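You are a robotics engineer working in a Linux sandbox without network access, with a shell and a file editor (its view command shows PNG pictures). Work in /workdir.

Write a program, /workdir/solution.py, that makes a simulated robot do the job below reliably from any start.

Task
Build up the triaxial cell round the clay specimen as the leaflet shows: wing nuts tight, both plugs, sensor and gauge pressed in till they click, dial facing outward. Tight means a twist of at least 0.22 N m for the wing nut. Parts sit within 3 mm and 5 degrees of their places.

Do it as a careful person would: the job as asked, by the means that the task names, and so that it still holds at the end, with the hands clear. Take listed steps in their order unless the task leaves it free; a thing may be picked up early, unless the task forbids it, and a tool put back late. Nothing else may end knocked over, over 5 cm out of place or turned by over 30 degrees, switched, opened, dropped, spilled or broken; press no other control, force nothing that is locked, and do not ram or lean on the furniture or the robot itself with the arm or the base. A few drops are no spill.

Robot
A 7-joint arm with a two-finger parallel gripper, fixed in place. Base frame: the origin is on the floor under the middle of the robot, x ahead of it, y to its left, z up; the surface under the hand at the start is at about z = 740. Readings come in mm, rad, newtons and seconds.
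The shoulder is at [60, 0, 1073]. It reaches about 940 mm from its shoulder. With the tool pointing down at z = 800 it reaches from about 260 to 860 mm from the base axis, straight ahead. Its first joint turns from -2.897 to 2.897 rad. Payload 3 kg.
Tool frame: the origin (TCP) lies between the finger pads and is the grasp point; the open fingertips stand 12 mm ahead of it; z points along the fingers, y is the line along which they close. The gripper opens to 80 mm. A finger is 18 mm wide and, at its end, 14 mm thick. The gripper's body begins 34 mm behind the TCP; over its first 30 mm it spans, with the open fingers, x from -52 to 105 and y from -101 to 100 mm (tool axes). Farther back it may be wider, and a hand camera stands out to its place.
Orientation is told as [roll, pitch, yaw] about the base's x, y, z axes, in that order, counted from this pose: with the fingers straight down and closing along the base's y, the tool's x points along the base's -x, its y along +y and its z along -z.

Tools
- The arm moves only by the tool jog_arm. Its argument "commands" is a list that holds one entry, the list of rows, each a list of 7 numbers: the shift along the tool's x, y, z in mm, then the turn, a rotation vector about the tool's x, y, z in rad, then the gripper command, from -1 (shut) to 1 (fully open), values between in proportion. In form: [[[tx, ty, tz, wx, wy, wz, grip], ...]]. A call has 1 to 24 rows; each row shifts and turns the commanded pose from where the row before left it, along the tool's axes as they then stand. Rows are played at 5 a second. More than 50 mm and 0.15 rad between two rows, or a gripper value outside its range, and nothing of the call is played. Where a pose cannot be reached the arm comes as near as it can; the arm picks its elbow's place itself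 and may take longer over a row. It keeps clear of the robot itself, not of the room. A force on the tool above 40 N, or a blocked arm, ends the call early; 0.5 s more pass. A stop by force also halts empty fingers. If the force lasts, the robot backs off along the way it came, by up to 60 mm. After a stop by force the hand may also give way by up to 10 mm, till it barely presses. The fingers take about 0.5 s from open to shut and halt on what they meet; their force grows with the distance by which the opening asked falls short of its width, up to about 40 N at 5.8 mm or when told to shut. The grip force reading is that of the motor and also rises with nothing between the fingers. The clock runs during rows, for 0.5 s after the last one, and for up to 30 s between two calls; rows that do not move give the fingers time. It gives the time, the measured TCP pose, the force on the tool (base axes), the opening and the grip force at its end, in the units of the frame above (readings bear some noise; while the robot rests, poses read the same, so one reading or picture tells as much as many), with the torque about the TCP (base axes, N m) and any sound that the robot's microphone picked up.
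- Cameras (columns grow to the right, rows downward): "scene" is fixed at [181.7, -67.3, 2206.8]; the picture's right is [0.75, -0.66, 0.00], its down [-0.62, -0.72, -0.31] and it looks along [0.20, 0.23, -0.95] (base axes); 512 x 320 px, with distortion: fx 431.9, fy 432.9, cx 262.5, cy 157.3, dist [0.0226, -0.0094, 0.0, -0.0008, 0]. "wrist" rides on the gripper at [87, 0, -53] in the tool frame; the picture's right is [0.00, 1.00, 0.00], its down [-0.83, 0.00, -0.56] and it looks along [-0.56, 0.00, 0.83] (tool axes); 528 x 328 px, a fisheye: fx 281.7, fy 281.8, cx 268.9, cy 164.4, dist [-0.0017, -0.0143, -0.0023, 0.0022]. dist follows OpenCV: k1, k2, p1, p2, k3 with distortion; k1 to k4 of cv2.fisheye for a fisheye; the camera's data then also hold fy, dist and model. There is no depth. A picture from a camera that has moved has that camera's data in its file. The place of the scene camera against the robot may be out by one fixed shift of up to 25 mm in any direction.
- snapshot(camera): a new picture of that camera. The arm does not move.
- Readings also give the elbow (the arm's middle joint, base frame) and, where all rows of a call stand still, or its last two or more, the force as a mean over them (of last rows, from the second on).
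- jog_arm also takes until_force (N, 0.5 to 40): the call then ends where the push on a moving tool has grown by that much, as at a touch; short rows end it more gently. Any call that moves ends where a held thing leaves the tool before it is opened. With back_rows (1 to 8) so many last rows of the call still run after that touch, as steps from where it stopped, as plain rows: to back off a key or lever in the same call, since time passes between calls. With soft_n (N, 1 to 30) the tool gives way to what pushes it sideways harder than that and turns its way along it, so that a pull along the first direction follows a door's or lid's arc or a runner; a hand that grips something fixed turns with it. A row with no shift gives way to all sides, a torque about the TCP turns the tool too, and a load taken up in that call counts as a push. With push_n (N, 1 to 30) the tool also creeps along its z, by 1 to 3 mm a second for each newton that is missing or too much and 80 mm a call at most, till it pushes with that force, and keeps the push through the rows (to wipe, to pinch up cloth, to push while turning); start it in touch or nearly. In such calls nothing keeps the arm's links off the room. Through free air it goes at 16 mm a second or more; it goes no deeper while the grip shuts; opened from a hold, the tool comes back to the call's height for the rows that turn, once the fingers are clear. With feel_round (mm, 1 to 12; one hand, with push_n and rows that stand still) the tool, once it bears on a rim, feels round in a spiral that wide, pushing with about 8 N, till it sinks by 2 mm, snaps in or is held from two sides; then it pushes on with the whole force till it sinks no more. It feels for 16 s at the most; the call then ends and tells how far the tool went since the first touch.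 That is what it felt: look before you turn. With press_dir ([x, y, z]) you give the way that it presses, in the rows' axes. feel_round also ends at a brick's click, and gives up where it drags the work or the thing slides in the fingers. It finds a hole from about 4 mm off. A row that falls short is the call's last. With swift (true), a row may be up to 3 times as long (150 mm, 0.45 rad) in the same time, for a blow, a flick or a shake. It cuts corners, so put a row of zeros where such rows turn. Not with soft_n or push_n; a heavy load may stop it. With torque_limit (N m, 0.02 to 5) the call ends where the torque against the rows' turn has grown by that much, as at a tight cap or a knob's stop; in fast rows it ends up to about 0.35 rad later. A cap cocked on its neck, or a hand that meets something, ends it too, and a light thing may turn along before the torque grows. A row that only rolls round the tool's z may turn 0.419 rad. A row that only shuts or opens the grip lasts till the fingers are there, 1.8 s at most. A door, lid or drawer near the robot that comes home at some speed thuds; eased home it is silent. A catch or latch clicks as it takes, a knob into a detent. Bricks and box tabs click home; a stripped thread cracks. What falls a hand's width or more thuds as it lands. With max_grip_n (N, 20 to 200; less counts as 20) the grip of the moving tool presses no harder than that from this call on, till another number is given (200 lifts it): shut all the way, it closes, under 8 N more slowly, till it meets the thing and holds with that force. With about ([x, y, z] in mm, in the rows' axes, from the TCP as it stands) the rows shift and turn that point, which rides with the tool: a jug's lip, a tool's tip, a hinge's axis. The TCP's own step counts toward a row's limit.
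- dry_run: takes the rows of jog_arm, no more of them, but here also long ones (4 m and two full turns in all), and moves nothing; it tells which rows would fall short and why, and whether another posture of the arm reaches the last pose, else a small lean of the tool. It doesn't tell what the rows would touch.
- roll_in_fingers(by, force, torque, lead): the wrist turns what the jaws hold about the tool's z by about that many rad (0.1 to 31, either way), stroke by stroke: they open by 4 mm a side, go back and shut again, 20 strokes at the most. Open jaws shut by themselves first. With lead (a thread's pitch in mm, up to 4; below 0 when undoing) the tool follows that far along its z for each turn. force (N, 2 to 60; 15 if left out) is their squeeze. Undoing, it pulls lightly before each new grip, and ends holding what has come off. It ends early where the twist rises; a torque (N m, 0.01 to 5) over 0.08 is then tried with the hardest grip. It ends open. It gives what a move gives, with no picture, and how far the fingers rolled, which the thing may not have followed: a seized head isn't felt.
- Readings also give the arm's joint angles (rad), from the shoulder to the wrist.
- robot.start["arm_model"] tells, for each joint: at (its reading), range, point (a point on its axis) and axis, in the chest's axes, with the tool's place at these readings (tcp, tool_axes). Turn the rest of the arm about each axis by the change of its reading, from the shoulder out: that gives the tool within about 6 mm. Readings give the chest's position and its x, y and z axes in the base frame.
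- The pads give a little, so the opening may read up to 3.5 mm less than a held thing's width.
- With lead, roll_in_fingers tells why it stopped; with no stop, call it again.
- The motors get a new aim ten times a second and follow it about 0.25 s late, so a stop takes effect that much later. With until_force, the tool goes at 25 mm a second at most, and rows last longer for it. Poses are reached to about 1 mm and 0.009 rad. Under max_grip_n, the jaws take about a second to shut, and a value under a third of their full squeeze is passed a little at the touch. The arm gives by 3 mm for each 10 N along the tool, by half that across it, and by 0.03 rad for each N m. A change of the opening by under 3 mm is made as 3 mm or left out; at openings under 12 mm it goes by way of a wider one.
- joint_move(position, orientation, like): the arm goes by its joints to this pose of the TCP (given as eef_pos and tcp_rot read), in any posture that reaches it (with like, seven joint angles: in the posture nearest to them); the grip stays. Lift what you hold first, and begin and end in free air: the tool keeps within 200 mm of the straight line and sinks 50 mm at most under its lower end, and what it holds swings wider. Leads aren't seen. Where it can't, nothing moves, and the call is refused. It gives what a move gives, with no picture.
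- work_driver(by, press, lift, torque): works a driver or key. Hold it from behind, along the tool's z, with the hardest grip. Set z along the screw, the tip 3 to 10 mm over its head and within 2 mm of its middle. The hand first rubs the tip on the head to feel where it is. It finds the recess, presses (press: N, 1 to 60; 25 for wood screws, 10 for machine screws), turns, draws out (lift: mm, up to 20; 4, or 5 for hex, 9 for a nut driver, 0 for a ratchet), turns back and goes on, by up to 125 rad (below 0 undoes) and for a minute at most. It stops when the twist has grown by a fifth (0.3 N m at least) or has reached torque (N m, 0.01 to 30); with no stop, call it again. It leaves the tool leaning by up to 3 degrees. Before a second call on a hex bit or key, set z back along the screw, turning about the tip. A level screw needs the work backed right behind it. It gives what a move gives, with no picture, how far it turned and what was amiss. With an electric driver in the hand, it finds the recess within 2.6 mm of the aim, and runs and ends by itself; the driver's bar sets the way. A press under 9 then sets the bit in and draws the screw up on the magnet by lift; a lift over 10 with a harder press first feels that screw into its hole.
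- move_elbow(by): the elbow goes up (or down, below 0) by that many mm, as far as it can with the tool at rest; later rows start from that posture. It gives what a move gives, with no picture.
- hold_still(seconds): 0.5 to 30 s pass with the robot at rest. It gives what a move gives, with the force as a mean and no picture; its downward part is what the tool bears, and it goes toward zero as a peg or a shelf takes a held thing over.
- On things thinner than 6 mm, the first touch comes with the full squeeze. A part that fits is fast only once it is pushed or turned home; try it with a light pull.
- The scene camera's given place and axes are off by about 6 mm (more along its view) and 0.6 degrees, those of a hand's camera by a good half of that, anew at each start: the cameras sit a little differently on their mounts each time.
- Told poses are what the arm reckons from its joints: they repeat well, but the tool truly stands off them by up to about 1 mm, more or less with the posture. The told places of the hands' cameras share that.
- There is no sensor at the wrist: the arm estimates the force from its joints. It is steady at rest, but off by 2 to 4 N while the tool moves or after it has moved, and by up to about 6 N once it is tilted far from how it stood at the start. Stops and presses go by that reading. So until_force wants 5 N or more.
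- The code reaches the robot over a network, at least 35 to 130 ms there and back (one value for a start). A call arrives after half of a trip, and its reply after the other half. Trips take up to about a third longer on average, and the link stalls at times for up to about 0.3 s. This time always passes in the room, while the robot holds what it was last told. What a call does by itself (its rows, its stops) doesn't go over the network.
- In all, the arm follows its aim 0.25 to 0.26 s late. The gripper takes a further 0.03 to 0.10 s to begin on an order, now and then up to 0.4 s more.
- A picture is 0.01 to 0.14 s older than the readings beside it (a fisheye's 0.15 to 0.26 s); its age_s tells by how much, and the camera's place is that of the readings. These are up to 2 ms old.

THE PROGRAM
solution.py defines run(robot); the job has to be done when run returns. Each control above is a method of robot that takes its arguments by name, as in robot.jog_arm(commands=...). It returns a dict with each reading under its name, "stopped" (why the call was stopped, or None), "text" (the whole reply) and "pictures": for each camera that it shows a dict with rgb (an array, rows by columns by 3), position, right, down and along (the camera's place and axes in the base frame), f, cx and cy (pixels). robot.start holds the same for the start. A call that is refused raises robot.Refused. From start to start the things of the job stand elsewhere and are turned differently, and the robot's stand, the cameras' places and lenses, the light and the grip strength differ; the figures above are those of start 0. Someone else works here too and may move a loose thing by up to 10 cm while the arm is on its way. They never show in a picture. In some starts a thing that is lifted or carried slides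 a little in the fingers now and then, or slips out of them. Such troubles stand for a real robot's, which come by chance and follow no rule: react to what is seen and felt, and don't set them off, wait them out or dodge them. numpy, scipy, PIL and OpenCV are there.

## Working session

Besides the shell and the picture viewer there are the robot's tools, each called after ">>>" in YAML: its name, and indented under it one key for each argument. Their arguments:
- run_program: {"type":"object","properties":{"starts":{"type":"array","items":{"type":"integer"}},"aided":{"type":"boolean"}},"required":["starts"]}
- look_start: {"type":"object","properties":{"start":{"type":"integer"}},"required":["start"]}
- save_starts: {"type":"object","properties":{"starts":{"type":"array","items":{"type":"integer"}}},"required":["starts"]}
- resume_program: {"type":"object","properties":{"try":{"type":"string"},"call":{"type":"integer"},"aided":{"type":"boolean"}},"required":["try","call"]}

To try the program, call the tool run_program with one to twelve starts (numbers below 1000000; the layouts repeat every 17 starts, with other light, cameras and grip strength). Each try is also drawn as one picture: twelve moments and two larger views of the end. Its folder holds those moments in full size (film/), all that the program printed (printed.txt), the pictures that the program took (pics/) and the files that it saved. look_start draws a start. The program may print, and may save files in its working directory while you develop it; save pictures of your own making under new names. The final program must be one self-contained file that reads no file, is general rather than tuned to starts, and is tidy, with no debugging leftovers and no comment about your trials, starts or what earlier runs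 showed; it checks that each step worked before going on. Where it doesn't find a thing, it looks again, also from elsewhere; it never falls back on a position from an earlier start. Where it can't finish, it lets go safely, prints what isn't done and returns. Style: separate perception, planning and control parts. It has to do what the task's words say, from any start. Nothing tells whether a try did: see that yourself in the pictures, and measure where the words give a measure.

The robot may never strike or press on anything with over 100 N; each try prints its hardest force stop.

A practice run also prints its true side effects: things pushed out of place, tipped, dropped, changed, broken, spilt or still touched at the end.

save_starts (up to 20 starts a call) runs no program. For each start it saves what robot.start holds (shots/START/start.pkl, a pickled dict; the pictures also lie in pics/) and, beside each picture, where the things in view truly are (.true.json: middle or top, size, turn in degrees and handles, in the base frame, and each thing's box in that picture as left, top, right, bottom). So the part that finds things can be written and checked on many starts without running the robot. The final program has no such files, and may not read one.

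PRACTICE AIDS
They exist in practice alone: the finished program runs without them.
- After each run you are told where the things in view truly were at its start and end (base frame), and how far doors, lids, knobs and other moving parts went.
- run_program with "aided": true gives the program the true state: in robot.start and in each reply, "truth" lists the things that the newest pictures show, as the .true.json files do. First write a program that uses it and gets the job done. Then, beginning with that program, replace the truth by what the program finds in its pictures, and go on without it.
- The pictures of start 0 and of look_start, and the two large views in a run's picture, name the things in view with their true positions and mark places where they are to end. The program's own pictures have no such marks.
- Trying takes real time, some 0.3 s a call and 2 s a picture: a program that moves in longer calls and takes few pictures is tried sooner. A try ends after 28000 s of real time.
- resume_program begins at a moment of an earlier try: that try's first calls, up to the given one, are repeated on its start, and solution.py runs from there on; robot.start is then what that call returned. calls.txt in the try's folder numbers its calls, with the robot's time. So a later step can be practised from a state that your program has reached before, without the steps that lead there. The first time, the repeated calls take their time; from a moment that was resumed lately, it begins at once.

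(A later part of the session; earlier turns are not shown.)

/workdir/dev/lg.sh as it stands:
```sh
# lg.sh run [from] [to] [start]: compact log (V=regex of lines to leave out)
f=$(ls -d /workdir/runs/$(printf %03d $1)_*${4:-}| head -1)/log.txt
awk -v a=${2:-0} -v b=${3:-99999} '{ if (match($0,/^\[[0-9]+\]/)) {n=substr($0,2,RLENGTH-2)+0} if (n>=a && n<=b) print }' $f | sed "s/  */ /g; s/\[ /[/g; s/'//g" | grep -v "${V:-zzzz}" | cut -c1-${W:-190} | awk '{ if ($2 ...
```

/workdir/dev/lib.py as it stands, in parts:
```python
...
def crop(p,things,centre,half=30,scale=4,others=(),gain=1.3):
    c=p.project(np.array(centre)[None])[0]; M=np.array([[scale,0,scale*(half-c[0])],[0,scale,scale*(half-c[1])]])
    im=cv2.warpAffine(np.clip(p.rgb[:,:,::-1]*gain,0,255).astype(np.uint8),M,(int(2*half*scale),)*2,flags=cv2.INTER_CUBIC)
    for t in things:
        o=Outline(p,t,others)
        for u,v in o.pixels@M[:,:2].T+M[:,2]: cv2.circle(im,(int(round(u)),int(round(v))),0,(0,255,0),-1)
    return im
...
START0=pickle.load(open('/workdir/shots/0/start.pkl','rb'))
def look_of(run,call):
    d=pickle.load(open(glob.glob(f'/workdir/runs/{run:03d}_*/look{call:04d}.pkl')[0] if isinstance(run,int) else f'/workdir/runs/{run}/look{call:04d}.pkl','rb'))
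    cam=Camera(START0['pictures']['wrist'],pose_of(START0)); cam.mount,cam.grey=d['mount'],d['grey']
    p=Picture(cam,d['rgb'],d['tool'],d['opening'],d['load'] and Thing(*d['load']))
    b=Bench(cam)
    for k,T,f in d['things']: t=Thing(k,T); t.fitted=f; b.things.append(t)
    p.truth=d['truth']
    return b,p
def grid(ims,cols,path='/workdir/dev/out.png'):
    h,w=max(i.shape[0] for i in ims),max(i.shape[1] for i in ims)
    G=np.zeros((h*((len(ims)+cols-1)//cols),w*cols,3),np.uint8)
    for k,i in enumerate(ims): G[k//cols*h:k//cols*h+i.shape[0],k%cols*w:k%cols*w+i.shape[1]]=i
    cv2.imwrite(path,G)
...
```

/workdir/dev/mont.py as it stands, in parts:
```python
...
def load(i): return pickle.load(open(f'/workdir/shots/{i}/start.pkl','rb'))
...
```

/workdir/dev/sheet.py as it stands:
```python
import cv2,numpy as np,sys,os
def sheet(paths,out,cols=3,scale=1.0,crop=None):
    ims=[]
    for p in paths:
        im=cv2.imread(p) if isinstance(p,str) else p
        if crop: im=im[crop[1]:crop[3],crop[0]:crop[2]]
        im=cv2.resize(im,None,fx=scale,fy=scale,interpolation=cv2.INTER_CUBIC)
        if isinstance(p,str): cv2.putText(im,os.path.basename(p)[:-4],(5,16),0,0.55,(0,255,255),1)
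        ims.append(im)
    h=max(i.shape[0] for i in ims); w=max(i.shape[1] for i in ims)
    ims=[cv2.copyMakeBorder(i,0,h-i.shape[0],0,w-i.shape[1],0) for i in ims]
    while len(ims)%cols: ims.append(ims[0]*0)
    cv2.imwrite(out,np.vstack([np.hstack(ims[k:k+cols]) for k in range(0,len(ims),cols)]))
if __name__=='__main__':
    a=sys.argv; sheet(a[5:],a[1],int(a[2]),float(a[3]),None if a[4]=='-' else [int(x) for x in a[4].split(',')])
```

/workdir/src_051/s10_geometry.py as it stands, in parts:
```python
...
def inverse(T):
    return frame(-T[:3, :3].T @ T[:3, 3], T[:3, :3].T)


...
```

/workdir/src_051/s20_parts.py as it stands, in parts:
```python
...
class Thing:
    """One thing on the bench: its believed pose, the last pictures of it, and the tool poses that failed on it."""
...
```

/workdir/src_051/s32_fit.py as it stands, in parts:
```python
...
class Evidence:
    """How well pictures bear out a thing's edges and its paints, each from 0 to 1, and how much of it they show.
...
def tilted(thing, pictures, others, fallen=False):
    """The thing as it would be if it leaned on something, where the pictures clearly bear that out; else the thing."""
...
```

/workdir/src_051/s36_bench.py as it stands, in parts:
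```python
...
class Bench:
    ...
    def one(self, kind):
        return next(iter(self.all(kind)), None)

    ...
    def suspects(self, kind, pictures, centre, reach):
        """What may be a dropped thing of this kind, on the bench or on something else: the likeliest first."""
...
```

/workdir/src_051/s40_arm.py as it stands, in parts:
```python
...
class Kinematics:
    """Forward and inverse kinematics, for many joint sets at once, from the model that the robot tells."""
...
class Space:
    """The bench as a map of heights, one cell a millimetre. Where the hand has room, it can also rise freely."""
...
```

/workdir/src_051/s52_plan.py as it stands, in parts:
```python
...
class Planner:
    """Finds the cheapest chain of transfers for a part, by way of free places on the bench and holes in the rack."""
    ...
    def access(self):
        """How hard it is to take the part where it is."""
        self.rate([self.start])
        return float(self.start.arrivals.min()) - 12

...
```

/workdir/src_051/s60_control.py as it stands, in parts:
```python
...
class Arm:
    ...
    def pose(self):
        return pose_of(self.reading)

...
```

```bash
cd /workdir && V="CHECKPOINT\|roll\|torque_limit\|ELBOW\|TIGHT" N=45 W=170 bash dev/lg.sh 53 170 400 173; echo ======; V="confirm\|in hand\|roll\|torque_limit\|ELBOW\|TIGHT\|RUN DOWN\|SITS\|caught\|picked\|side" N=100 W=150 bash dev/lg.sh 53 320 2100 182
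```

```text
[171] confirm base 0.31 moved [-0. 0.1 0. ] 0.001 TB [0.1 0.1 0.8] t0 y-44
[171] confirm ring 0.55 moved [0.6 1. -0. ] 0.001 TB [0.4 0.6 0.5] t0 y-62
[171] SITS True [0.6 0.8 -0. ]
[171] PICK disc [170.5 554.6 760.5] cost 12 tilt 0 0 -> set base w 38.0 True 49.0
[176] confirm disc 0.68 moved [0.2 -0.2 0. ] 0.0 TB [0.4 0.5 -0.5] t0 y-32
[179] confirm disc 0.92 moved [-0.3 0.3 0. ] 0.005 TB [0.6 0.2 -0.5] t0 y-32 | L-0.1 [-0.20.4]
[186] picked True 36.1
[188] jog_ [285.9 563.4 796.3] F [0.0, 0.0, -0.6] w 0.0 [stopped in row 10: the held thing left the tool]
[188] TROUBLE place the part slipped out of the fingers
[188] LOSE disc [170.4 554.8 760.5]
[189] SEEK LOST disc [285.9 563.4 740. ]
[206] confirm base 0.53 moved [-0.1 -0.3 -0. ] 0.0 TB [0.2 0.4 0.8] t0 y-44
[206] confirm tray 0.65 moved [-0.1 0.7 -0. ] 0.002 
[206] confirm disc 0.92 moved [-0. 0.4 0. ] 0.001 TB [1. 0.2 -0.5] t0 y-32
[206] confirm wall 0.17 moved [0.1 0.1 -0. ] 0.002 TB [0.6 0.5 -0.5] t0 y14
[218] adopt disc [265.1 564.3 751.1] (array([264.6, 563.7, 751.2]), np.float64(1.87), [-0.01, 0.13, 0.99], TB [1.4 1.3 -0.2] t0 y-45) 
[218] found [264.6 563.7 751.2] 1.87 TB [1.4 1.3 -0.2] t0 y-45
[218] ASIDE disc
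[218] PICK disc [209. 615.8 760.5] cost 13 tilt 0 0 -> set None w 38.0 True 49.0
[223] confirm disc 0.67 moved [-0.1 -0.2 0. ] 0.001 TB [1.1 0.5 -0.5] t0 y-32
[226] confirm disc 0.87 moved [0.1 0.1 0. ] 0.0 TB [1. 0.4 -0.5] t0 y-32 | L-0.2 [-0.60.2]
[233] picked True 36.3
[237] in hand disc TB [0.8 -0.2 0.7] t2 y-32
[240] in hand disc TB [0.2 0.3 0.8] t2 y-32 | L0.0 [-0.70.5]
[245] aside True
[245] ASIDE wall
[245] PICK wall [424.4 667.5 812.5] cost 14 tilt 0 0 -> set None w 66.3 True 50.9
[250] confirm wall 0.11 moved [-0.4 -0.3 0. ] 0.038 TB [1. 0.9 -0.5] t0 y14
[254] confirm wall 0.16 moved [0.1 0. 0. ] 0.047 TB [0.9 0.8 -0.5] t0 y14 | L0.3 [0.10.
[261] picked True 65.1
[265] in hand wall TB [0.7 1.1 0.1] t0 y16
[268] in hand wall TB [0.1 0.9 0.2] t0 y16 | L0.1 [0.20.5]
[273] aside True
[273] ASIDE wall
[273] PICK wall [390. 675. 812.5] cost 14 tilt 0 0 -> set None w 66.3 True 50.9
[278] confirm wall 0.11 moved [0.2 0.6 0. ] 0.042 TB [0.8 0.4 -0.5] t0 y16
[282] confirm wall 0.15 moved [-0.1 0.1 0. ] 0.093 TB [0.9 0.3 -0.5] t0 y16 | L-0.1 [0.6-0.1]
[289] picked True 65.1
[293] in hand wall TB [0.3 0.4 -0.1] t0 y16
[296] in hand wall TB [1.1 1. 0.3] t0 y16 | L0.0 [0.10.7]
[301] aside True
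[301] ASIDE wall
[301] PICK wall [390. 675. 812.5] cost 14 tilt 0 0 -> set None w 66.3 True 50.9
[306] confirm wall 0.11 moved [0.1 1.1 0. ] 0.045 TB [0.9 0.9 -0.5] t0 y17
======
 | L0.0 [-0.20.1]
[333] jog_ [547.7 -127.1 945.4] F [0.5, 0.0, -1.0] w 0.0 [stopped in row 5: the held thing left the tool]
[333] TROUBLE pick the part slipped out of the fingers
[333] LOSE cap [547.5 -127.3 890. ]
[334] SEEK LOST cap [547.7 -127.1 740. ]
[363] adopt cap [414.5 169. 766.5] None TB [132.5 -298. 123.5] t0 y16
[375] adopt cap [491.4 -207. 758.9] None TB [55.6 78. 131.1] t0 y16
[388] adopt cap [490.7 -239.8 772. ] None TB [56.3 110.8 118. ] t0 y16
[388] found NOTHING
[388] ASIDE nut
[388] PICK nut [313.9 -147.3 749.9] cost 15 tilt 30 30 -> set None w 45.6 False 56.6 | L-0.1 [0.10.1] | L0.1 [0.10.6]
[414] SEEK cap
[414] SEEK LOST cap [313.9 -147.3 740. ]
[439] adopt cap [374.6 -7.4 766.5] None TB [172.4 -121.6 123.5] t0 y16
[451] adopt cap [378.4 35.6 766.5] None TB [168.6 -164.6 123.5] t0 y16
[463] adopt cap [481.8 -234.9 780.9] None TB [65.2 105.9 109.1] t0 y16
[463] found NOTHING
[463] SEEK LOST cap [547.7 -127.1 740. ]
[492] adopt cap [412.5 150.7 766.5] None TB [134.5 -279.7 123.5] t0 y16
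[504] adopt cap [407.4 186. 757.6] None TB [139.6 -315. 132.4] t0 y16
[516] adopt cap [608.4 -198.8 758.9] None TB [-61.4 69.8 131.1] t0 y16
[516] found NOTHING
[713] adopt cap [607.2 199.4 776.9] None TB [-60.2 -328.4 113.1] t0 y16
[725] adopt cap [590.2 565.1 758.9] None TB [-43.2 -694.1 131.1] t0 y16
[737] adopt cap [318.7 182.6 757.6] None TB [228.3 -311.6 132.4] t0 y16
[737] found NOTHING
[737] WORK LOOSE cap [590.2 565.1 758.9]
[737] SHOVE [585.2 606.5 756.8] [14.2 -71.6]
[741] jog_ [585.7 606.5 801.5] F [1.3, 0.7, 1.4] w 0.2 [stopped in row 7: the force on the tool passed its limit at 40 N (the readings are from after 
[741] TROUBLE shove the arm did not arrive
[741] LOSE cap [590.2 565.1 758.9]
[742] SEEK LOST cap [590.2 565.1 740. ]
[771] adopt cap [586.4 719.9 758.9] None TB [-39.4 -848.9 131.1] t0 y16
[783] adopt cap [586.3 561.3 758.9] None TB [-39.3 -690.3 131.1] t0 y16
[795] adopt cap [673.4 680. 758.9] None TB [-126.4 -809. 131.1] t0 y16
[795] found NOTHING
[801] PICK cap [546.5 -129. 890. ] cost 12 tilt 0 0 -> set base w 38.0 True 49.0 | L0.1 [0.0.] | L0.1 [0.6-0.2]
[830] CHECKPOINT loading cap t 1185.5 cpu 287
[830] PICK ball [406.3 -676.3 747. ] cost 12 tilt 0 0 -> drop base w 14.0 True 25.0 | L0.1 [-0.20.1] | L-0.0 [-0.20.2] | L-0.3 [0.1-0.6]
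[867] CHECKPOINT ball t 1251.0 cpu 288
[867] ASIDE nut
[867] PICK nut [705. 60. 749.5] cost 14 tilt 0 0 -> set None w 45.6 False 56.6
[872] move by=300 [711.2 61.1 912.2] F [1.3, 0.3, 0.8] w 80.0 [out of reach, approached as far as the arm can: row 1]
[874] PICK nut [705.3 57.9 749.9] cost 14 tilt 0 0 -> set None w 45.6 False 56.6
[878] move by=300 [711.5 59.3 912.5] F [0.6, -0.5, -0.4] w 80.0 [out of reach, approached as far as the arm can: row 1] | L-0.4 [0.3-0.3] | L-2.2 [0.-0.]
[902] SEEK wall
[902] SEEK LOST wall [705. 60. 740.]
[931] adopt wall [567. 36.1 812.5] (array([567.1, 36.3, 812.5]), np.float64(1.11), [-0.0, 0.0, 1.0], TB [-1.1 -0.3 -0.5] t0 y-3) 
[931] found [567.1 36.3 812.5] 1.11 TB [-1.1 -0.3 -0.5] t0 y-3
[931] found [567.1 36.3 812.5] 1.1122500305575214 TB [-1.1 -0.3 -0.5] t0 y-3
[931] PICK wall [567.1 36.3 812.5] cost 14 tilt 0 0 -> slide base w 66.3 True 50.9 | L-0.4 [-0.40.3]
[957] jog_ until_force=12.0 [544.7 -127.1 908.6] F [-0.5, 0.2, 0.8] w 65.4 [stopped in row 11: touch] | L-0.1 [-0.4-0. | L0.1 [-0.20.4]
[967] CHECKPOINT cell wall t 1424.6 cpu 329
[967] PICK head [610.2 199.6 763. ] cost 12 tilt 0 0 -> slide base w 32.0 True 43.0 | L-0.3 [-0.10.3]
[992] jog_ until_force=12.0 [546. -127.2 938.9] F [0.0, -0.4, -5.3] w 30.9 [stopped in row 16: touch] | L0.2 [0.50. | L-0.0 [0.4-0.4]
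[1001] CHECKPOINT cell head t 1479.7 cpu 334
[1001] PICK nut [766.9 -61.6 749.2] cost 26 tilt 13 50 -> set None w 45.6 False 56.6 | L0.2 [0.3-0.1] | L-0.0 [0.20.1]
[1028] PICK nut [585. 105. 751.9] cost 12 tilt 0 0 -> screw head w 19.0 True 30.0 | L-0.5 [-0.0.7] | L2.0 [-0.2-0.3] | L0.6 [-0.3-0.2] | L0.6 [-0.1-0.1] | L0.1 [0.-0.3] | L-6.9 [0.20.1]
[1104] CHECKPOINT wing nut 1 t 1661.2 cpu 352
[1104] PICK nut [569.5 -373.8 749.5] cost 26 tilt 15 47 -> set None w 45.6 False 56.6 | L0.0 [-0.10.7]
[1124] jog_ [582.5 104.6 807.8] F [-0.1, 2.9, 0.1] w 0.0 [stopped in row 6: the held thing left the tool]
[1124] TROUBLE place the part slipped out of the fingers
[1124] LOSE nut [569.9 -374. 749.5]
[1125] SEEK LOST nut [582.5 104.6 740. ]
[1154] adopt nut [602.1 104.3 748.2] (array([602. , 104.3, 748.2]), np.float64(1.62), [-0.0, 0.87, -0.5], TB [0. -0.3 -0.2] t119 y-105) 
[1154] found [602. 104.3 748.2] 1.62 TB [0. -0.3 -0.2] t119 y-105
[1154] PICK nut [602. 104.3 748.2] cost 38 tilt 0 30 -> set None w 45.6 False 56.6
[1159] move by=300 [607. 102.8 848. ] F [0.2, 0.8, -0.6] w 79.5 [out of reach, approached as far as the arm can: row 1] | L-0.0 [-0.40.1] | L0.1 [0.7-0.4]
[1183] PICK nut [585. 120. 749.5] cost 25 tilt 15 47 -> set None w 45.6 False 56.6
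[1188] PICK nut [586.1 116.9 749. ] cost 25 tilt 15 53 -> set None w 45.6 False 56.6 | L0.4 [0.3-0.6] | L-0.5 [-0.3-0.
[1214] PICK nut [585. 120. 751.9] cost 12 tilt 0 0 -> screw head w 19.0 True 30.0 | L-0.6 [0.2-0.3] | L2.5 [0.20.2] | L1.0 [-0.70.1] | L0.6 [-0.2-0.2] | L-0.5 [0.3-0.1] | L-6.8 [0.-0.1]
[1293] CHECKPOINT wing nut 2 t 2027.2 cpu 439
[1293] PICK nut [317.8 -347.3 749.5] cost 27 tilt 30 32 -> set None w 45.6 False 56.6 | L0.0 [-0.40.2]
[1311] jog_ [585.7 74.1 903.1] F [-0.7, 1.4, -0.4] w 0.0 [heard: thud, stopped in row 24: the held thing left the tool]
[1311] TROUBLE place the part slipped out of the fingers
[1311] LOSE nut [318.6 -347.4 749.5]
[1312] SEEK LOST nut [585.7 74.1 740. ]
[1343] adopt nut [710. 32.4 749.5] (array([710.1, 31.9, 749.4]), np.float64(1.45), [-0.33, 0.94, 0.02], TB [-0.1 0.1 -0.4] t90 y81) 
[1343] found [710.1 31.9 749.4] 1.45 TB [-0.1 0.1 -0.4] t90 y81
[1343] PICK nut [710.1 31.9 749.4] cost 25 tilt 13 51 -> set None w 45.6 False 56.6
[1348] move by=300 [716.1 31.3 848.3] F [-1.7, 1.2, -0.3] w 80.0 [out of reach, approached as far as the arm can: row 1] | L0.1 [-0.10.2] | L0.7 [-0.2-0.6]
[1372] PICK nut [585. 105. 751.9] cost 12 tilt 0 0 -> screw head w 19.0 True 30.0
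[1377] PICK nut [589.5 105.4 751.9] cost 12 tilt 0 0 -> screw head w 19.0 True 30.0 | L-0.5 [0.1-0.4] | L2.5 [-0.30.5] | L0.6 [-0.40.5] | L0.6 [0.4-0. | L0.1 [-0.3-0.2] | L-6.9 [0.2-0.1]
[1460] CHECKPOINT wing nut 3 t 2345.2 cpu 509
[1460] PICK nut [358.3 -254.7 749.5] cost 40 tilt 15 15 -> set None w 45.6 False 56.6 | L0.0 [-0.80.3] | L-0.2 [-0.40.4]
[1486] PICK nut [285. -360. 749.5] cost 26 tilt 15 47 -> set None w 45.6 False 56.6
[1492] PICK nut [280.7 -360.5 748.4] cost 26 tilt 15 52 -> set None w 45.6 False 56.6 | L0.3 [0.1-0.7]
[1513] jog_ [282.8 -358. 788.1] F [0.6, 1.2, 1.5] w 0.0 [stopped in row 3: the held thing left the tool]
[1513] TROUBLE place the part slipped out of the fingers
[1513] LOSE nut [280.9 -360.3 748.4]
[1514] SEEK LOST nut [282.8 -358. 740. ]
[1543] adopt nut [288. -340.7 749.5] (array([288.7, -342.4, 749.4]), np.float64(1.21), [-0.27, 0.94, -0.21], TB [-0.7 1.4 -0.4] t90 y-113) 
[1543] found [288.7 -342.4 749.4] 1.21 TB [-0.7 1.4 -0.4] t90 y-113
[1543] PICK nut [288.7 -342.4 749.4] cost 35 tilt 30 46 -> set None w 45.6 False 56.6
[1551] PICK nut [288.1 -340.8 749.6] cost 31 tilt 14 49 -> set None w 45.6 False 56.6 | L1.1 [-0.50.4] | L0.4 [-0.10.5]
[1577] PICK nut [285. -360. 751.9] cost 12 tilt 0 0 -> screw head w 19.0 True 30.0 | L-0.3 [-0.0.3] | L2.4 [-0.1-0.6] | L0.9 [-0.3-0.2] | L0.6 [0.-0.] | L0.1 [0.0.1] | L-6.8 [-0.2-0.3]
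[1655] CHECKPOINT wing nut 4 t 2740.0 cpu 632 | L0.3 [-0.1-0.2] | L0.58 x0.19 | L0.12 x0.44 | L0.11 x0.11 | L0.15 T0.46 | L0.13 T0.56 | L0.11 T0.67 | L0.07 T0.57 | L-0.01 T0.72 | L-0.01 T0.95 | L-0.1 [-0.10.1] | L0.35 x0.22 | L0.15 x0.01 | L0.17 x-0.14 | L0.1 T0.3 | L0.15 x0.34 | L0.12 x0.34 | L0.15 x0.25 | L0.13 x0.31 | L0.14 x0.26 | L0.13 x0.16 | L0.15 x0.32 | L0.09 x0.0 | L0.08 x0.32 | L0.39 T0.26 | L0.12 x0.03 | L0.12 T0.61 | L0.12 T0.21 | L0.02 T0.62 | L-0.02 T0.46 | L0.3 [0.4-0.1] | L0.59 x0.46 | L0.04 x0.59 | L0.02 T0.01 | L0.13 T0.5 | L0.1 T0.66 | L0.07 T0.61 | L0.02 T0.5 | L-0.01 T0.58 | L-0.1 [-0.10.2] | L0.43 T0.12 | L0.1 x0.67 | L0.04 T0.42 | L0.14 T0.66 | L0.1 T0.57 | L0.07 T0.44 | L0.0 T0.6 | L-0.03 T0.96 | L0.3 [0.30. | L0.23 T0.64 | L-0.03 T0.53 | L-0.01 T0.52 | L0.0 [-0.20.3] | L0.14 T1.03 | L-0.0 T0.6 | L-0.01 T0.46
[1911] move by=300 [491. -76.1 979.6] F [-1.0, -0.6, -0.1] w 79.8 [out of reach, approached as far as the arm can: row 1] | L-0.4 [-0.4-0.1] | L0.19 T1.03 | L-0.0 T0.65 | L-0.0 T0.53
[1929] CHECKPOINT tight t 3285.0 cpu 640
[1929] PICK vent plug [400.9 -354.8 748. ] cost 21 tilt 15 75 -> press head w 16.0 True 27.0 | L0.7 [-0.10.
```

```bash
cd /workdir && cat src/s52_plan.py; sed -n 1,161p src/s50_holds.py
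```

```text
# ============================================================================
# Planning, 4: the leaflet's steps, and the transfers that bring a part to its seat
# ============================================================================

class Seat:
    """A part's place on its host, the way it goes in, and how far over that place it is let go."""

    def __init__(self, name, kind, host, place, way, release=0.0):
        self.name, self.kind, self.host, self.place, self.way, self.release = name, kind, host, place, way, release
        self.part = None

    def pose(self, bench):
        return bench.one(self.host).pose @ shift(*self.place)


def leaflet_seats():
    specimen, upper_disc, cap = PEDESTAL_TOP + DISC_THICK + np.cumsum([0, 76, DISC_THICK])
    wall = PLATE_TOP + RING_THICK
    head = wall + WALL_HEIGHT - HEAD_UNDER
    return [Seat("sealing ring", "ring", "base", (0, 0, PLATE_TOP), "set", 12.0),
            Seat("lower disc", "disc", "base", (0, 0, PEDESTAL_TOP), "set"),
            Seat("specimen", "specimen", "base", (0, 0, specimen), "set"),
            Seat("upper disc", "disc", "base", (0, 0, upper_disc), "set"),
            Seat("loading cap", "cap", "base", (0, 0, cap), "set"),
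            Seat("ball", "ball", "base", (0, 0, cap + 23), "drop", 3.5),
            Seat("cell wall", "wall", "base", (0, 0, wall), "slide"),
            Seat("cell head", "head", "base", (0, 0, head), "slide"),
            *[Seat(f"wing nut {k + 1}", "nut", "head", (*place, HEAD_TOP), "screw", 7.0)
              for k, place in enumerate(ROD_PLACES)],
            Seat("vent plug", "vent plug", "head", (*VENT_PLACE, HEAD_TOP - 8), "press"),
            Seat("loading ram", "ram", "head", (0, 0, cap + 30 - head), "slide"),
            *[Seat(kind, kind, "base", (*place, PORT_TOP - STEM), "press") for kind, place in PORT_PLACES.items()]]


ANY_SPIN = [turn_z(angle) for angle in np.radians(range(0, 360, 15))]
HALF_TURNS = ANY_SPIN[::12]
TOPPLING = [shift(z=9.5 * abs(math.sin(tilt))) @ turn_x(tilt) @ spin
            for tilt in (0.0, -0.22, 0.22, -0.48, 0.48) for spin in HALF_TURNS]
LAID_DOWN = ("nut", "vent plug", "red plug", "sensor", "gauge")
SPARES = ((11.0, 0.0), (6.0, 4.0))
CRAMPED = np.array([np.inf, 12.0, 5.0, 1.5, 0.0])
EASY_SPAN, STRAIN = np.array([(1.6, 0, 0.3, 0, 1.5, 0, 0), (10, 0, 8, 0, 6, 0, 0)])


class Stand:
    """A pose in which a part can be left, the spins about its z that make no difference, and the way it gets there."""

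    def __init__(self, pose, spins, way="set", host=None, cost=0.0):
        self.pose, self.spins, self.way, self.host, self.cost = pose, spins, way, host, cost


def own_spins(kind, pose):
    if kind in ("head", "gauge"):
        return [LEVEL]
    if kind == "specimen" and abs(pose[2, 2]) < 0.5:
        return HALF_TURNS + [shift(z=2 * SHAPES[kind].middle[2]) @ turn_x(math.pi) @ spin for spin in HALF_TURNS]
    return HALF_TURNS if kind == "nut" or abs(pose[2, 2]) < 0.5 else ANY_SPIN


def respun(part, like):
    """Of the poses in which the part would look the same, the one that is nearest to the given one."""
    spins = own_spins(part.kind, part.pose)
    if spins is ANY_SPIN:
        spins = [turn_z(heading(part.pose[:3, :3].T @ like[:3, 0]))]
    return min((part.pose @ spin for spin in spins), key=lambda pose: gap(pose, like)[1])


class Transfer:
    """One pick and place. For each end: the part's pose, spun to suit the hold, and the opening of the free fingers."""

    def __init__(self, hold, start, stand, end, cost):
        self.hold, self.stand, self.cost = hold, stand, cost
        (self.start, self.start_opening), (self.end, self.end_opening) = start, end


class Planner:
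    """Finds the cheapest chain of transfers for a part, by way of free places on the bench and holes in the rack."""

    def __init__(self, space, bench, part):
        self.space, self.bench, self.part = space, bench, part
        self.start = Stand(part.pose, own_spins(part.kind, part.pose))
        usual, self.holds = holds_for(part)
        if self.holds:
            self.rate([self.start])
            fair = [self.holds[k] for k in np.argsort(self.start.arrivals)[:60] if np.isfinite(self.start.arrivals[k])]
            usual += [hold for hold in fair if hold.clears(part.shape)][:24]
        self.holds = usual

    def free_spots(self, count=4):
        """Open places on the bench that are in easy reach and not far from the part."""
        kinematics, others = self.space.kinematics, self.bench.besides(self.part)
        spots = np.mgrid[0:900:15, -900:900:15, TABLE_Z:TABLE_Z + 1].reshape(3, -1).T
        radii = np.linalg.norm(spots[:, :2] - kinematics.shoulder[:2], axis=1)
        keep = (radii > 330) & (radii < 760) & (outside(self.bench.footprint, spots) < -0.7 * self.part.shape.size)
        spots, radii, room = spots[keep], radii[keep], np.inf
        points = np.vstack([apply(other.pose, other.shape.skin[::3]) for other in others])
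        for height in (-5, 45, 70, 110, 150):
            apart = KDTree(points[points[:, 2] > TABLE_Z + height, :2]).query(spots[:, :2])[0]
            room = np.minimum(room, apart - max(height - 10, 0) / 2 - self.part.shape.size)
        for _, place in self.bench.traces:
            room = np.minimum(room, np.linalg.norm(spots - place, axis=1) - self.part.shape.size - 40)
        costs = 0.1 * np.maximum(70 - room, 0) + np.abs(radii - 540) / 120
        costs += np.linalg.norm(spots - self.part.middle, axis=1) / 300 + np.where(room < 8, np.inf, 0)
        chosen = []
        while len(chosen) < count and np.isfinite(costs.min(initial=np.inf)):
            chosen.append((spots[costs.argmin()], 0.3 * costs.min()))
            costs[np.linalg.norm(spots - chosen[-1][0], axis=1) < 70] = np.inf
        return chosen

    def rests(self):
        """The ways in which the part may be left on the bench. A gauge on its rim is tipped, so that it falls flat."""
        part, kind = self.part, self.part.kind
        rests = [] if kind in RACKED else [LEVEL]
        if kind in LAID_DOWN:
            rests += [lying(0, roll) for roll in (0, math.pi)[:1 + (kind == "gauge")]]
        if part.on_its_rim:
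            rests += [turn(angle * np.cross(part.pose[:3, 1], UP)) @ part.pose for angle in (-0.8, 0.8)]
        elif part.leaning or not (part.upright or kind in LAID_DOWN):
            rests.append(part.pose)
        return [raised(rest, -Thing(kind, rest).bottom) for rest in rests]

    def bench_stands(self):
        kind, stands = self.part.kind, []
        for (spot, cost), rest in itertools.product(self.free_spots(), self.rests()):
            middle = apply(rest, SHAPES[kind].middle) * (1, 1, 0)
            spins = TOPPLING if kind == "nut" and rest[2, 2] > 0.9 else own_spins(kind, rest)
            stands += [Stand(frame(spot) @ yaw @ frame(-middle) @ rest, spins, cost=cost)
                       for yaw in ([LEVEL] if spins is ANY_SPIN else ANY_SPIN[::2])]
        return stands

    def rack_stands(self):
        kind, rack = self.part.kind, self.bench.one("rack")
        if kind not in RACKED or rack is None:
            return []
        (bore, depth), yaws = RACKED[kind], ANY_SPIN if kind == "gauge" else [LEVEL]
        stands = [Stand(rack.pose @ shift(x, 0, RACK_TOP - depth) @ yaw, own_spins(kind, LEVEL), "slide", rack, 4.0)
                  for x, radius in RACK_HOLES if radius == bore for yaw in yaws]
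        others = [other for other in self.bench.besides(self.part) if other is not rack]
        return [stand for stand in stands if all(overlap(Thing(kind, stand.pose), other) < 0.01 for other in others)]

    def ease(self, tools, holds):
        """For each tool pose, how hard it is for hand and arm to work there, and the opening that suits it."""
        space, costs, openings = self.space, np.full(len(tools), np.inf), np.zeros(len(tools))
        widths = np.array([hold.width for hold in holds])
        wrists = tools[:, :3, 3] - 207 * tools[:, :3, 2]
        fine = (tools[:, 2, 2] < 0.1) & (np.linalg.norm(wrists - space.kinematics.shoulder, axis=1) < 810)
        for width, (spare, extra) in itertools.product(set(widths), SPARES):
            chosen = np.flatnonzero(fine & (widths == width) & (costs > extra))
            if len(chosen):
                opening = holds[chosen[0]].slack(spare)
                fingers = np.vstack([finger_points(opening), finger_points(width)])
                cost = extra + CRAMPED[space.grade(tools[chosen], fingers)]
                openings[chosen[cost < costs[chosen]]] = opening
                costs[chosen] = np.minimum(costs[chosen], cost)
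        chosen = np.flatnonzero(np.isfinite(costs))
        if len(chosen):
            q, room = space.kinematics.reach(tools[chosen])
            rises = space.cruise_lack(tools[chosen], finger_points(80)) + max(self.part.shape.size, 60)
            room = np.minimum(room, space.kinematics.solve(lifted(tools[chosen], rises), q, 15)[1])
            costs[chosen] += np.maximum(np.abs(q) - EASY_SPAN, 0) @ STRAIN + 0.4 * np.abs(q[:, 4])
            costs[chosen] += 25 * np.maximum(0.35 - room, 0) + 5 * np.maximum(tools[chosen, 2, 2] + 0.55, 0)
            costs[chosen[(room < 0.02) | (space.arm_lack(q) > -5)]] = np.inf
        return costs, openings

    def rate(self, stands):
        """For each stand and hold: the cost of working there, and the spin and the opening that go with it."""
        spins = [stand.pose @ np.array(stand.spins) for stand in stands]
        poses = np.array([hold.pose for hold in self.holds])
        tools = (np.concatenate(spins)[:, None] @ poses).reshape(-1, 4, 4)
        holds = self.holds * (len(tools) // len(poses))
        costs, openings = (values.reshape(-1, len(poses)) for values in self.ease(tools, holds))
        first, columns = 0, np.arange(len(poses))
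        for stand, choices in zip(stands, spins):
            best = first + costs[first:first + len(choices)].argmin(0)
            stand.costs, stand.ends = costs[best, columns], list(zip(choices[best - first], openings[best, columns]))
            stand.arrivals = stand.costs + [hold.cost for hold in self.holds] + stand.cost + 12
            if stand.host is not None or stand.pose[2, 2] > 0.9 and self.part.kind != "nut":
                stand.arrivals[[not hold.exact for hold in self.holds]] = np.inf
            first += len(choices)

    def access(self):
        """How hard it is to take the part where it is."""
        self.rate([self.start])
        return float(self.start.arrivals.min()) - 12

    def upright_hold(self):
        """The easiest exact hold on the part where it is, with the part's pose that goes with it."""
        self.rate([self.start])
        k = np.argmin(np.where([hold.exact and hold.cost == 0 for hold in self.holds], self.start.costs, np.inf))
        return self.holds[k], self.start.ends[k][0]

    def shove(self):
        """The poses between which the shut fingers push the part to where it is easier to take, or None."""
        part, space = self.part, self.space
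        pushes = np.vstack([length * circle(16) for length in (25, 45, 65)])
        stands = [Stand(frame(push) @ part.pose, self.start.spins) for push in pushes]
        self.rate(stands)
        costs = np.minimum([stand.arrivals.min() for stand in stands], 30) + np.linalg.norm(pushes, axis=1) / 20
        places = part.middle + pushes
        from_cell, from_robot = (np.linalg.norm((places - point)[:, :2], axis=1)
                                 for point in (self.bench.one("base").middle, space.kinematics.shoulder))
        costs += 0.08 * (np.maximum(220 - from_cell, 0) + np.maximum(from_robot - 760, 0))
        costs += 0.2 * np.maximum(outside(self.bench.footprint, places) + 20, 0)
        for share, (margin, weight) in itertools.product((0.3, 0.6, 1.0), ((1, 10.0), (7, 1.5), (20, 1.0))):
            on_the_way = [frame(share * push) @ part.pose for push in pushes]
            costs += weight * (space.lack(on_the_way, part.shape.skin, margin) > 2)
        skin, fingers = apply(part.pose, part.shape.skin) - part.middle, finger_points(0)
        for push in pushes[np.argsort(costs)[:30]]:
            behind = part.middle + unit(push) * ((skin @ unit(push)).min() - 18)
            tools = np.array([tool for tool in touching(np.r_[behind[:2], part.bottom + 2.5])
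                              if part.shape.distance(apply(inverse(part.pose) @ tool, fingers)).min() > 1.5])
            stroke = push + 8 * unit(push)
            for share in (0.0, 0.5, 1.0):
                poses = frame(share * stroke) @ tools.reshape(-1, 4, 4)
                tools = tools[(space.grade(poses, fingers) > 0) & space.reaches(poses)] if len(tools) else tools
            if len(tools):
                start = easiest(space, tools, 0)
                return start, frame(stroke) @ start
        return None

    def first_transfer(self, goal=None):
        """The first transfer on the way to the goal, or to any other place if there is no goal. May be None."""
        start = self.start
        self.rate([start] + [goal] * bool(goal))
        for tool in self.part.shunned:
            start.costs = start.costs + [15 * (gap(pose @ hold.pose, tool)[1] < 0.4)
                                         for hold, (pose, _) in zip(self.holds, start.ends)]
        stands, further = [goal] * bool(goal), [0.0] * bool(goal)
        if not goal or (start.costs + goal.arrivals).min() > 26:
            stops = self.bench_stands() + self.rack_stands()
            if stops:
                self.rate(stops)
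                stands, further = stands + stops, further + list(self.remaining(stops, goal))
        if not stands:
            return None
        totals = start.costs + np.array([stand.arrivals + cost for stand, cost in zip(stands, further)])
        k, h = np.unravel_index(totals.argmin(), totals.shape)
        if not np.isfinite(totals[k, h]):
            return None
        return Transfer(self.holds[h], start.ends[h], stands[k], stands[k].ends[h], totals[k, h])

    @staticmethod
    def remaining(stops, goal):
        """For each stop, the cost of the rest of the way: by one more transfer or up to three."""
        if not goal:
            return np.zeros(len(stops))
        costs, arrivals = np.array([stop.costs for stop in stops]), np.array([stop.arrivals for stop in stops])
        rest = (costs + goal.arrivals).min(1)
        for _ in range(2):
            rest = np.minimum(rest, (costs + (arrivals + rest[:, None]).min(0)).min(1))
        return rest


def foreseen(bench, seats, part):
    """The things round a part as they will stand when the seats that come before its own are filled."""
    things = bench.besides(part)
    for seat in itertools.takewhile(lambda seat: seat.kind != part.kind, (seat for seat in seats if not seat.part)):
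        things = [thing for thing in things if thing.fitted or thing.kind != seat.kind]
        host = next(thing for thing in things if thing.kind == seat.host)
        things.append(Thing(seat.kind, host.pose @ shift(*seat.place)))
        things[-1].fitted = True
    return things


def blockers(kinematics, bench, part):
    """The loose parts near a part: first those without which it is easiest to take."""
    def access_without(other):
        return Planner(Space(kinematics, [t for t in bench.besides(part) if t is not other]), bench, part).access()
    near = [other for other in bench.besides(part) if other.kind in GRIPS and not other.fitted
            and np.linalg.norm(other.middle - part.middle) < 60 + other.shape.size + other.middle[2] - TABLE_Z]
    return sorted(near, key=lambda other: (access_without(other), np.linalg.norm(other.middle - part.middle)))


def goal_of(seat, bench):
    spins = [LEVEL] if seat.kind in ("head", "gauge") else ANY_SPIN
    return Stand(raised(seat.pose(bench), seat.release), spins, seat.way, bench.one(seat.host))
# ============================================================================
# Planning, 3: ways to hold each part
# ============================================================================

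CLOSING_ALONG_X = turn_z(math.pi / 2) @ FINGERS_DOWN
TIP_ROOM, HUB_TIPS, HUB_TOP = 1.0, 4.0, 12.0

# For each part: the opening on it, the height of the fingertips over its foot, and the height of its axis when it lies.
GRIPS = {"ring": (64.3, 1.2, None), "disc": (38.0, 1.0, None), "specimen": (38.0, 52.0, 19.0), "cap": (38.0, 2.8, 19.0),
         "ball": (14.0, -5.6, None), "wall": (66.3, 129.8, None), "head": (32.0, 20.8, None), "nut": (45.6, 3.0, 9.5),
         "ram": (22.0, 56.0, 11.0), "vent plug": (16.0, 9.5, 8.0), "red plug": (20.0, 15.0, 10.0),
         "sensor": (22.0, 34.0, 11.0), "gauge": (50.0, 40.0, 11.0)}
HELD_FROM_INSIDE = {"ring": 70.0, "wall": 80.0}
GENTLE = {"specimen": 20.0, "ball": 20.0}


class Hold:
    """The tool's pose in a part's frame, and the opening that the fingers have on the part.

    Only an exact hold fixes the part well enough to put it into something.
    """

    def __init__(self, kind, pose, width, exact, cost):
        self.kind, self.pose, self.width, self.exact, self.cost = kind, pose, width, exact, cost

    def slack(self, spare):
        """The opening that leaves so much room to the part."""
        return self.width - 1.4 * spare if self.kind in HELD_FROM_INSIDE else min(80.0, self.width + spare)

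    def takes(self, width):
        """Whether this reading of the opening fits the hold. The pads give a little."""
        return -4 < width - self.width < 2 if self.exact else max(4, self.width - 9) < width < self.width + 4

    def clears(self, shape):
        """Whether only the pads meet the part. A nut that is taken endwise gives way to the fingers."""
        endwise = self.kind == "nut" and abs(self.pose[2, 1]) > 0.85
        fingers = shape.distance(apply(self.pose, finger_points(self.slack(6))))
        return (endwise or fingers.min() > 1) and shape.distance(apply(self.pose, HAND_POINTS)).min() > 3


def tip_drop(lean):
    """How far the lowest corner of a fingertip lies under the TCP."""
    return TIP_AHEAD * abs(math.cos(lean)) + 8.8 * abs(math.sin(lean))


def pinches(kind, centre, lean, width, exact=True, cost=0.0):
    """A pinch along the x of the centre's frame, leaning from its z toward its -y, with the camera on either side."""
    return [Hold(kind, centre @ turn_x(lean) @ CLOSING_ALONG_X @ turn_z(flip), width, exact, cost)
            for flip in (0, math.pi)]


def standing_holds(kind):
    width, tips, _ = GRIPS[kind]
    holds = []
    for lean in np.radians((0, 8, 16, 24, 32, 40, 50)[:4 if kind in HELD_FROM_INSIDE else 7]):
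        cost = 6 * lean ** 2
        if kind == "nut":
            hub = shift(z=HUB_TIPS + tip_drop(lean)) @ turn_z(math.pi / 2)
            holds += pinches(kind, hub, lean, 19.0, lean == 0, cost)
        else:
            holds += pinches(kind, shift(z=tips + tip_drop(lean)), lean, width, cost=cost)
    return holds


def over_the_bench(kind, tilt):
    """How far the TCP stays over the axis of a lying part, for the fingertips to clear the bench."""
    return max(0.0, tip_drop(tilt) + TIP_ROOM - GRIPS[kind][2])


def lying_holds(kind, rises=(0.0,)):
    """Holds across a part that lies with its -y upward."""
    width, tips, _ = GRIPS[kind]
    holds = []
    for tilt, rise in itertools.product(np.radians((-50, -40, -30, -15, 0, 15, 30, 40, 50)), rises):
        lean, cost = math.pi / 2 + tilt, 1.0 + 2.5 * rise + abs(tilt)
        above = shift(y=-over_the_bench(kind, tilt) - rise)
        if kind == "gauge":
            for about in np.radians(range(-90, 90, 30)):
                holds += pinches(kind, above @ DIAL @ turn_y(about), lean, width, cost=cost + 3 * abs(about))
        elif kind == "nut":
            holds += pinches(kind, above @ shift(z=18), lean, width, False, cost)
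        else:
            holds += pinches(kind, above @ shift(z=tips + tip_drop(lean)), lean, width, cost=cost)
    return holds


def rim_holds():
    """Holds across the case of a gauge that stands on its rim and the tip of its stem."""
    return [hold for lean in np.radians(range(-40, 41, 10)) for about in (0.9, 1.15, 1.4)
            for hold in pinches("gauge", DIAL @ turn_y(about) @ shift(z=4), lean, 50.0, False, 3 + abs(lean))]


@functools.cache
def makeshift_holds(kind):
    """Rough holds from all sides of a lying part, for want of room: wherever the pads would bear against each other.

    In a gentle grip a part swings down, unless it is held near its middle.
    """
    shape, holds = SHAPES[kind], []
    skin = cloud(shape.hull, 1.0)
    for about, tilt in itertools.product(np.radians(range(0, 180, 15)), np.radians(range(-45, 46, 15))):
        for side in np.arange(-5, 6) * (3.0 if kind in GENTLE else max(4.0, shape.size / 6)):
            centre = shift(0, -over_the_bench(kind, tilt), shape.middle[2]) @ turn_y(about) @ shift(z=side)
            points = apply(inverse(centre @ turn_x(math.pi / 2 + tilt) @ CLOSING_ALONG_X), skin)
            narrow, met, wide = (points[(np.abs(points[:, 0]) < 9 + more) & (points[:, 2] < TIP_AHEAD + more)]
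                                 for more in (-2, 0, 2))
            if len(narrow) < 50:
                continue
            low, high = met[:, 1].min(), met[:, 1].max()
            left, right = met[met[:, 1] < low + 0.3, ::2], met[met[:, 1] > high - 0.3, ::2]
            skew = np.linalg.norm(left[:, None] - right, axis=2).min() / (high - low)
            steep = np.ptp(wide[:, 1]) - np.ptp(narrow[:, 1])
            if skew < 0.4 and steep < 3.2 and 6 < high - low < 72:
                cost = 4 + 15 * skew + 2 * steep + abs(tilt) + 0.1 * abs(side)
                middle = centre @ shift(-(low + high) / 2)
                holds += pinches(kind, middle, math.pi / 2 + tilt, round(high - low), False, cost)
    return holds


def makeshift_nut_holds():
    """Slanted edges slip off the pads, so a nut is taken across a wing, over both tips, or by foot and notch."""
    holds = [hold for hold in makeshift_holds("nut") if not 15 < hold.width < 45]
    for tilt, about in itertools.product(np.radians(range(-30, 31, 15)), repeat=2):
        centre = shift(0, -over_the_bench("nut", tilt), 18) @ turn_y(math.pi / 2 + about) @ shift(11)
        holds += pinches("nut", centre, math.pi / 2 + tilt, 14.0, False, 3 + abs(tilt) + 3 * abs(about))
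    return holds


def spun(holds, change, exact=True):
    return [Hold(hold.kind, change @ hold.pose, hold.width, hold.exact and exact, hold.cost) for hold in holds]


def levelled(part):
    """The pose that a lying part would have if it did not lean on anything, turned about where it is pinched."""
    up = part.pose[:3, 1] * np.sign(part.pose[2, 1])
    pivot = frame((part.pose @ (DIAL if part.kind == "gauge" else shift(z=17.5)))[:3, 3])
    pose = pivot @ turn(unit(np.cross(up, UP)) * angle_between(up, UP)) @ inverse(pivot) @ part.pose
    floor = part.bottom if part.bottom > TABLE_Z + 4 else TABLE_Z
    return raised(pose, floor + GRIPS[part.kind][2] - pose[2, 3])


def holds_for(part):
    """The usual holds for the part and the makeshift ones, as far as only the fingers' pads meet it."""
    kind, usual, makeshift = part.kind, standing_holds(part.kind), []
    if GRIPS[kind][2]:
        usual += lying_holds(kind, (0.0, 2.5, 5.0) if part.leaning and kind == "gauge" else (0.0,))
        if not part.upright:
            makeshift += makeshift_nut_holds() if kind == "nut" else makeshift_holds(kind)
    if kind == "specimen" and not part.upright:
        usual += [hold for roll in (-0.25, 0.25) for hold in spun(lying_holds(kind, (0.0, 5.0)), turn_z(roll))]
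    if part.on_its_rim:
        usual, makeshift = usual + rim_holds(), []
    if kind in ("nut", "gauge"):
        usual, makeshift = usual + spun(usual, turn_z(math.pi)), makeshift + spun(makeshift, turn_z(math.pi))
        if part.leaning:
            level = inverse(part.pose) @ levelled(part)
            usual += spun(lying_holds(kind), level, False) + spun(lying_holds(kind), level @ turn_z(math.pi), False)
            makeshift = spun(makeshift, level)
    if kind == "head":
        usual = [hold for angle in np.radians(range(0, 360, 15)) for hold in spun(usual, turn_z(angle))]
    return [hold for hold in usual if hold.clears(part.shape)], makeshift
```

```bash
cd /workdir && grep -n "def tilted" -A32 src/s3*.py | cut -d- -f3- ; sed -n 80,100p dev/lib.py; cat > dev/t60.py <<'E'
exec(open('/workdir/dev/lib.py').read())
run='053_start173'
L=sorted(int(f[-8:-4]) for f in glob.glob(f'/workdir/runs/{run}/look*.pkl'))
P=[look_of(run,c) for c in [c for c in L if c<=218][-3:]]
b=P[-1][0]; pics=[p for _,p in P]
d=pickle.load(open(sorted(glob.glob(f'/workdir/runs/{run}/cp*.pkl'))[0],'rb'))
kin=Kinematics(START0); vars(kin).update(d['kin']); b.footprint=[Thing(*x) for x in d['foot']]
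for m,t in b.suspects('disc',pics,np.array([265.1,564.3,751.1]),30)[:3]:
    u=tilted(t,pics,b.things,True)
    print(round(m,2),t.middle,t.pose[2,:3],round(Evidence(t,pics,b.things).merit,2),'->',u.middle,u.pose[2,:3],round(Evidence(u,pics,b.things).merit,2),
      [round(Planner(Space(kin,b.things),b,x).access(),1) for x in (t,u)], (inverse(b.one('tray').pose)@t.pose)[:3,3])
grid([crop(p,[],[265,564,751],60,2.2,gain=1.3) for p in pics],3)
E
python3 dev/t60.py
```

```text
src/s32_fit.py:182:def tilted(thing, pictures, others, fallen=False):
    """The thing as it would be if it leaned on something, where the pictures clearly bear that out; else the thing."""
    others = [other for other in others if other is not thing]
    best, merit = thing, 1.15 * Evidence(thing, pictures, others).merit
    poses = [thing.pose @ turn_z(roll) for roll in (-0.35, 0.0, 0.35) if not roll or thing.kind in ("nut", "gauge")]
    poses += [frame(thing.middle) @ turn(0.25 * axis) @ frame(-thing.middle) @ thing.pose
              for axis in circle(6 * fallen)]
    for pose in poses:
        trial = Thing(thing.kind, pose)
        trial.pose = raised(pose, thing.bottom - trial.bottom)
        for _ in range(3 * fallen):
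            trial.pose = raised(trial.pose, sunk(trial, others))
        trial = comb(trial, pictures[:3], others, (-0.25, 0.0, 0.25), 6, 1.5)[0]
        evidence = Evidence(settle(trial, pictures, others, ANYHOW, reaches=(4, 4, 3, 3, 2, 1.5)), pictures, others)
        tilt = angle_between(trial.pose[2, :3], thing.pose[2, :3])
        if evidence.merit > merit and abs(sunk(trial, others)) < 2.5 and tilt > (0.2 if thing.kind == "nut" else 0.13):
            best, merit = trial, evidence.merit
    return best


def cocked(thing, pictures, others):
    """A thing that stands in the rack, as it would be if it leaned in its hole."""
    def rough_merit(trial):
        outlines = [Outline(picture, trial, others) for picture in pictures[-2:]]
        return sum(outline.comb(np.zeros((1, 3)), 1.5)[0] / (20 + len(outline.points)) for outline in outlines)
    mouth = (0, 0, RACKED[thing.kind][1])
    leans = np.vstack([0.06 * k * circle(6 * k) for k in range(1, 6)])
    trials = [Thing(thing.kind, thing.pose @ frame(mouth) @ turn(lean) @ inverse(frame(mouth))) for lean in leans]
    return settle(max(trials, key=rough_merit), pictures, others, IN_A_HOLE, pivot=mouth)


def swivelled(gauge, picture):
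    """The pads do not fix how a gauge is turned about the middle of its round case, but its stem shows that."""
    class R: start=START0
    job=Job(R); job.arm.aim=d['aim']
    b=job.bench; vars(b.camera).update(d['cam']); vars(job.kinematics).update(d['kin']); b.traces=d['last'] or []
    for x in d['things']: t=Thing(x['kind'],x['pose']); vars(t).update(x); b.things.append(t)
    b.footprint=[Thing(*x) for x in d['foot']]
    for seat,k in zip(job.seats,d['seats']): seat.part=None if k is None else b.things[k]
    return job
0.87 [264.96 564.14 751.1 ] [-0. -0.  1.] 0.86 -> [264.96 564.14 751.1 ] [-0. -0.  1.] 0.86 [0.0, 0.0] [ 0.03 22.43  7.6 ]
0.55 [264.05 562.25 760.5 ] [-0.  0.  1.] 0.55 -> [264.64 563.66 751.21] [-0.01  0.14  0.99] 0.88 [0.0, inf] [ 0.27 20.35 17.  ]
```

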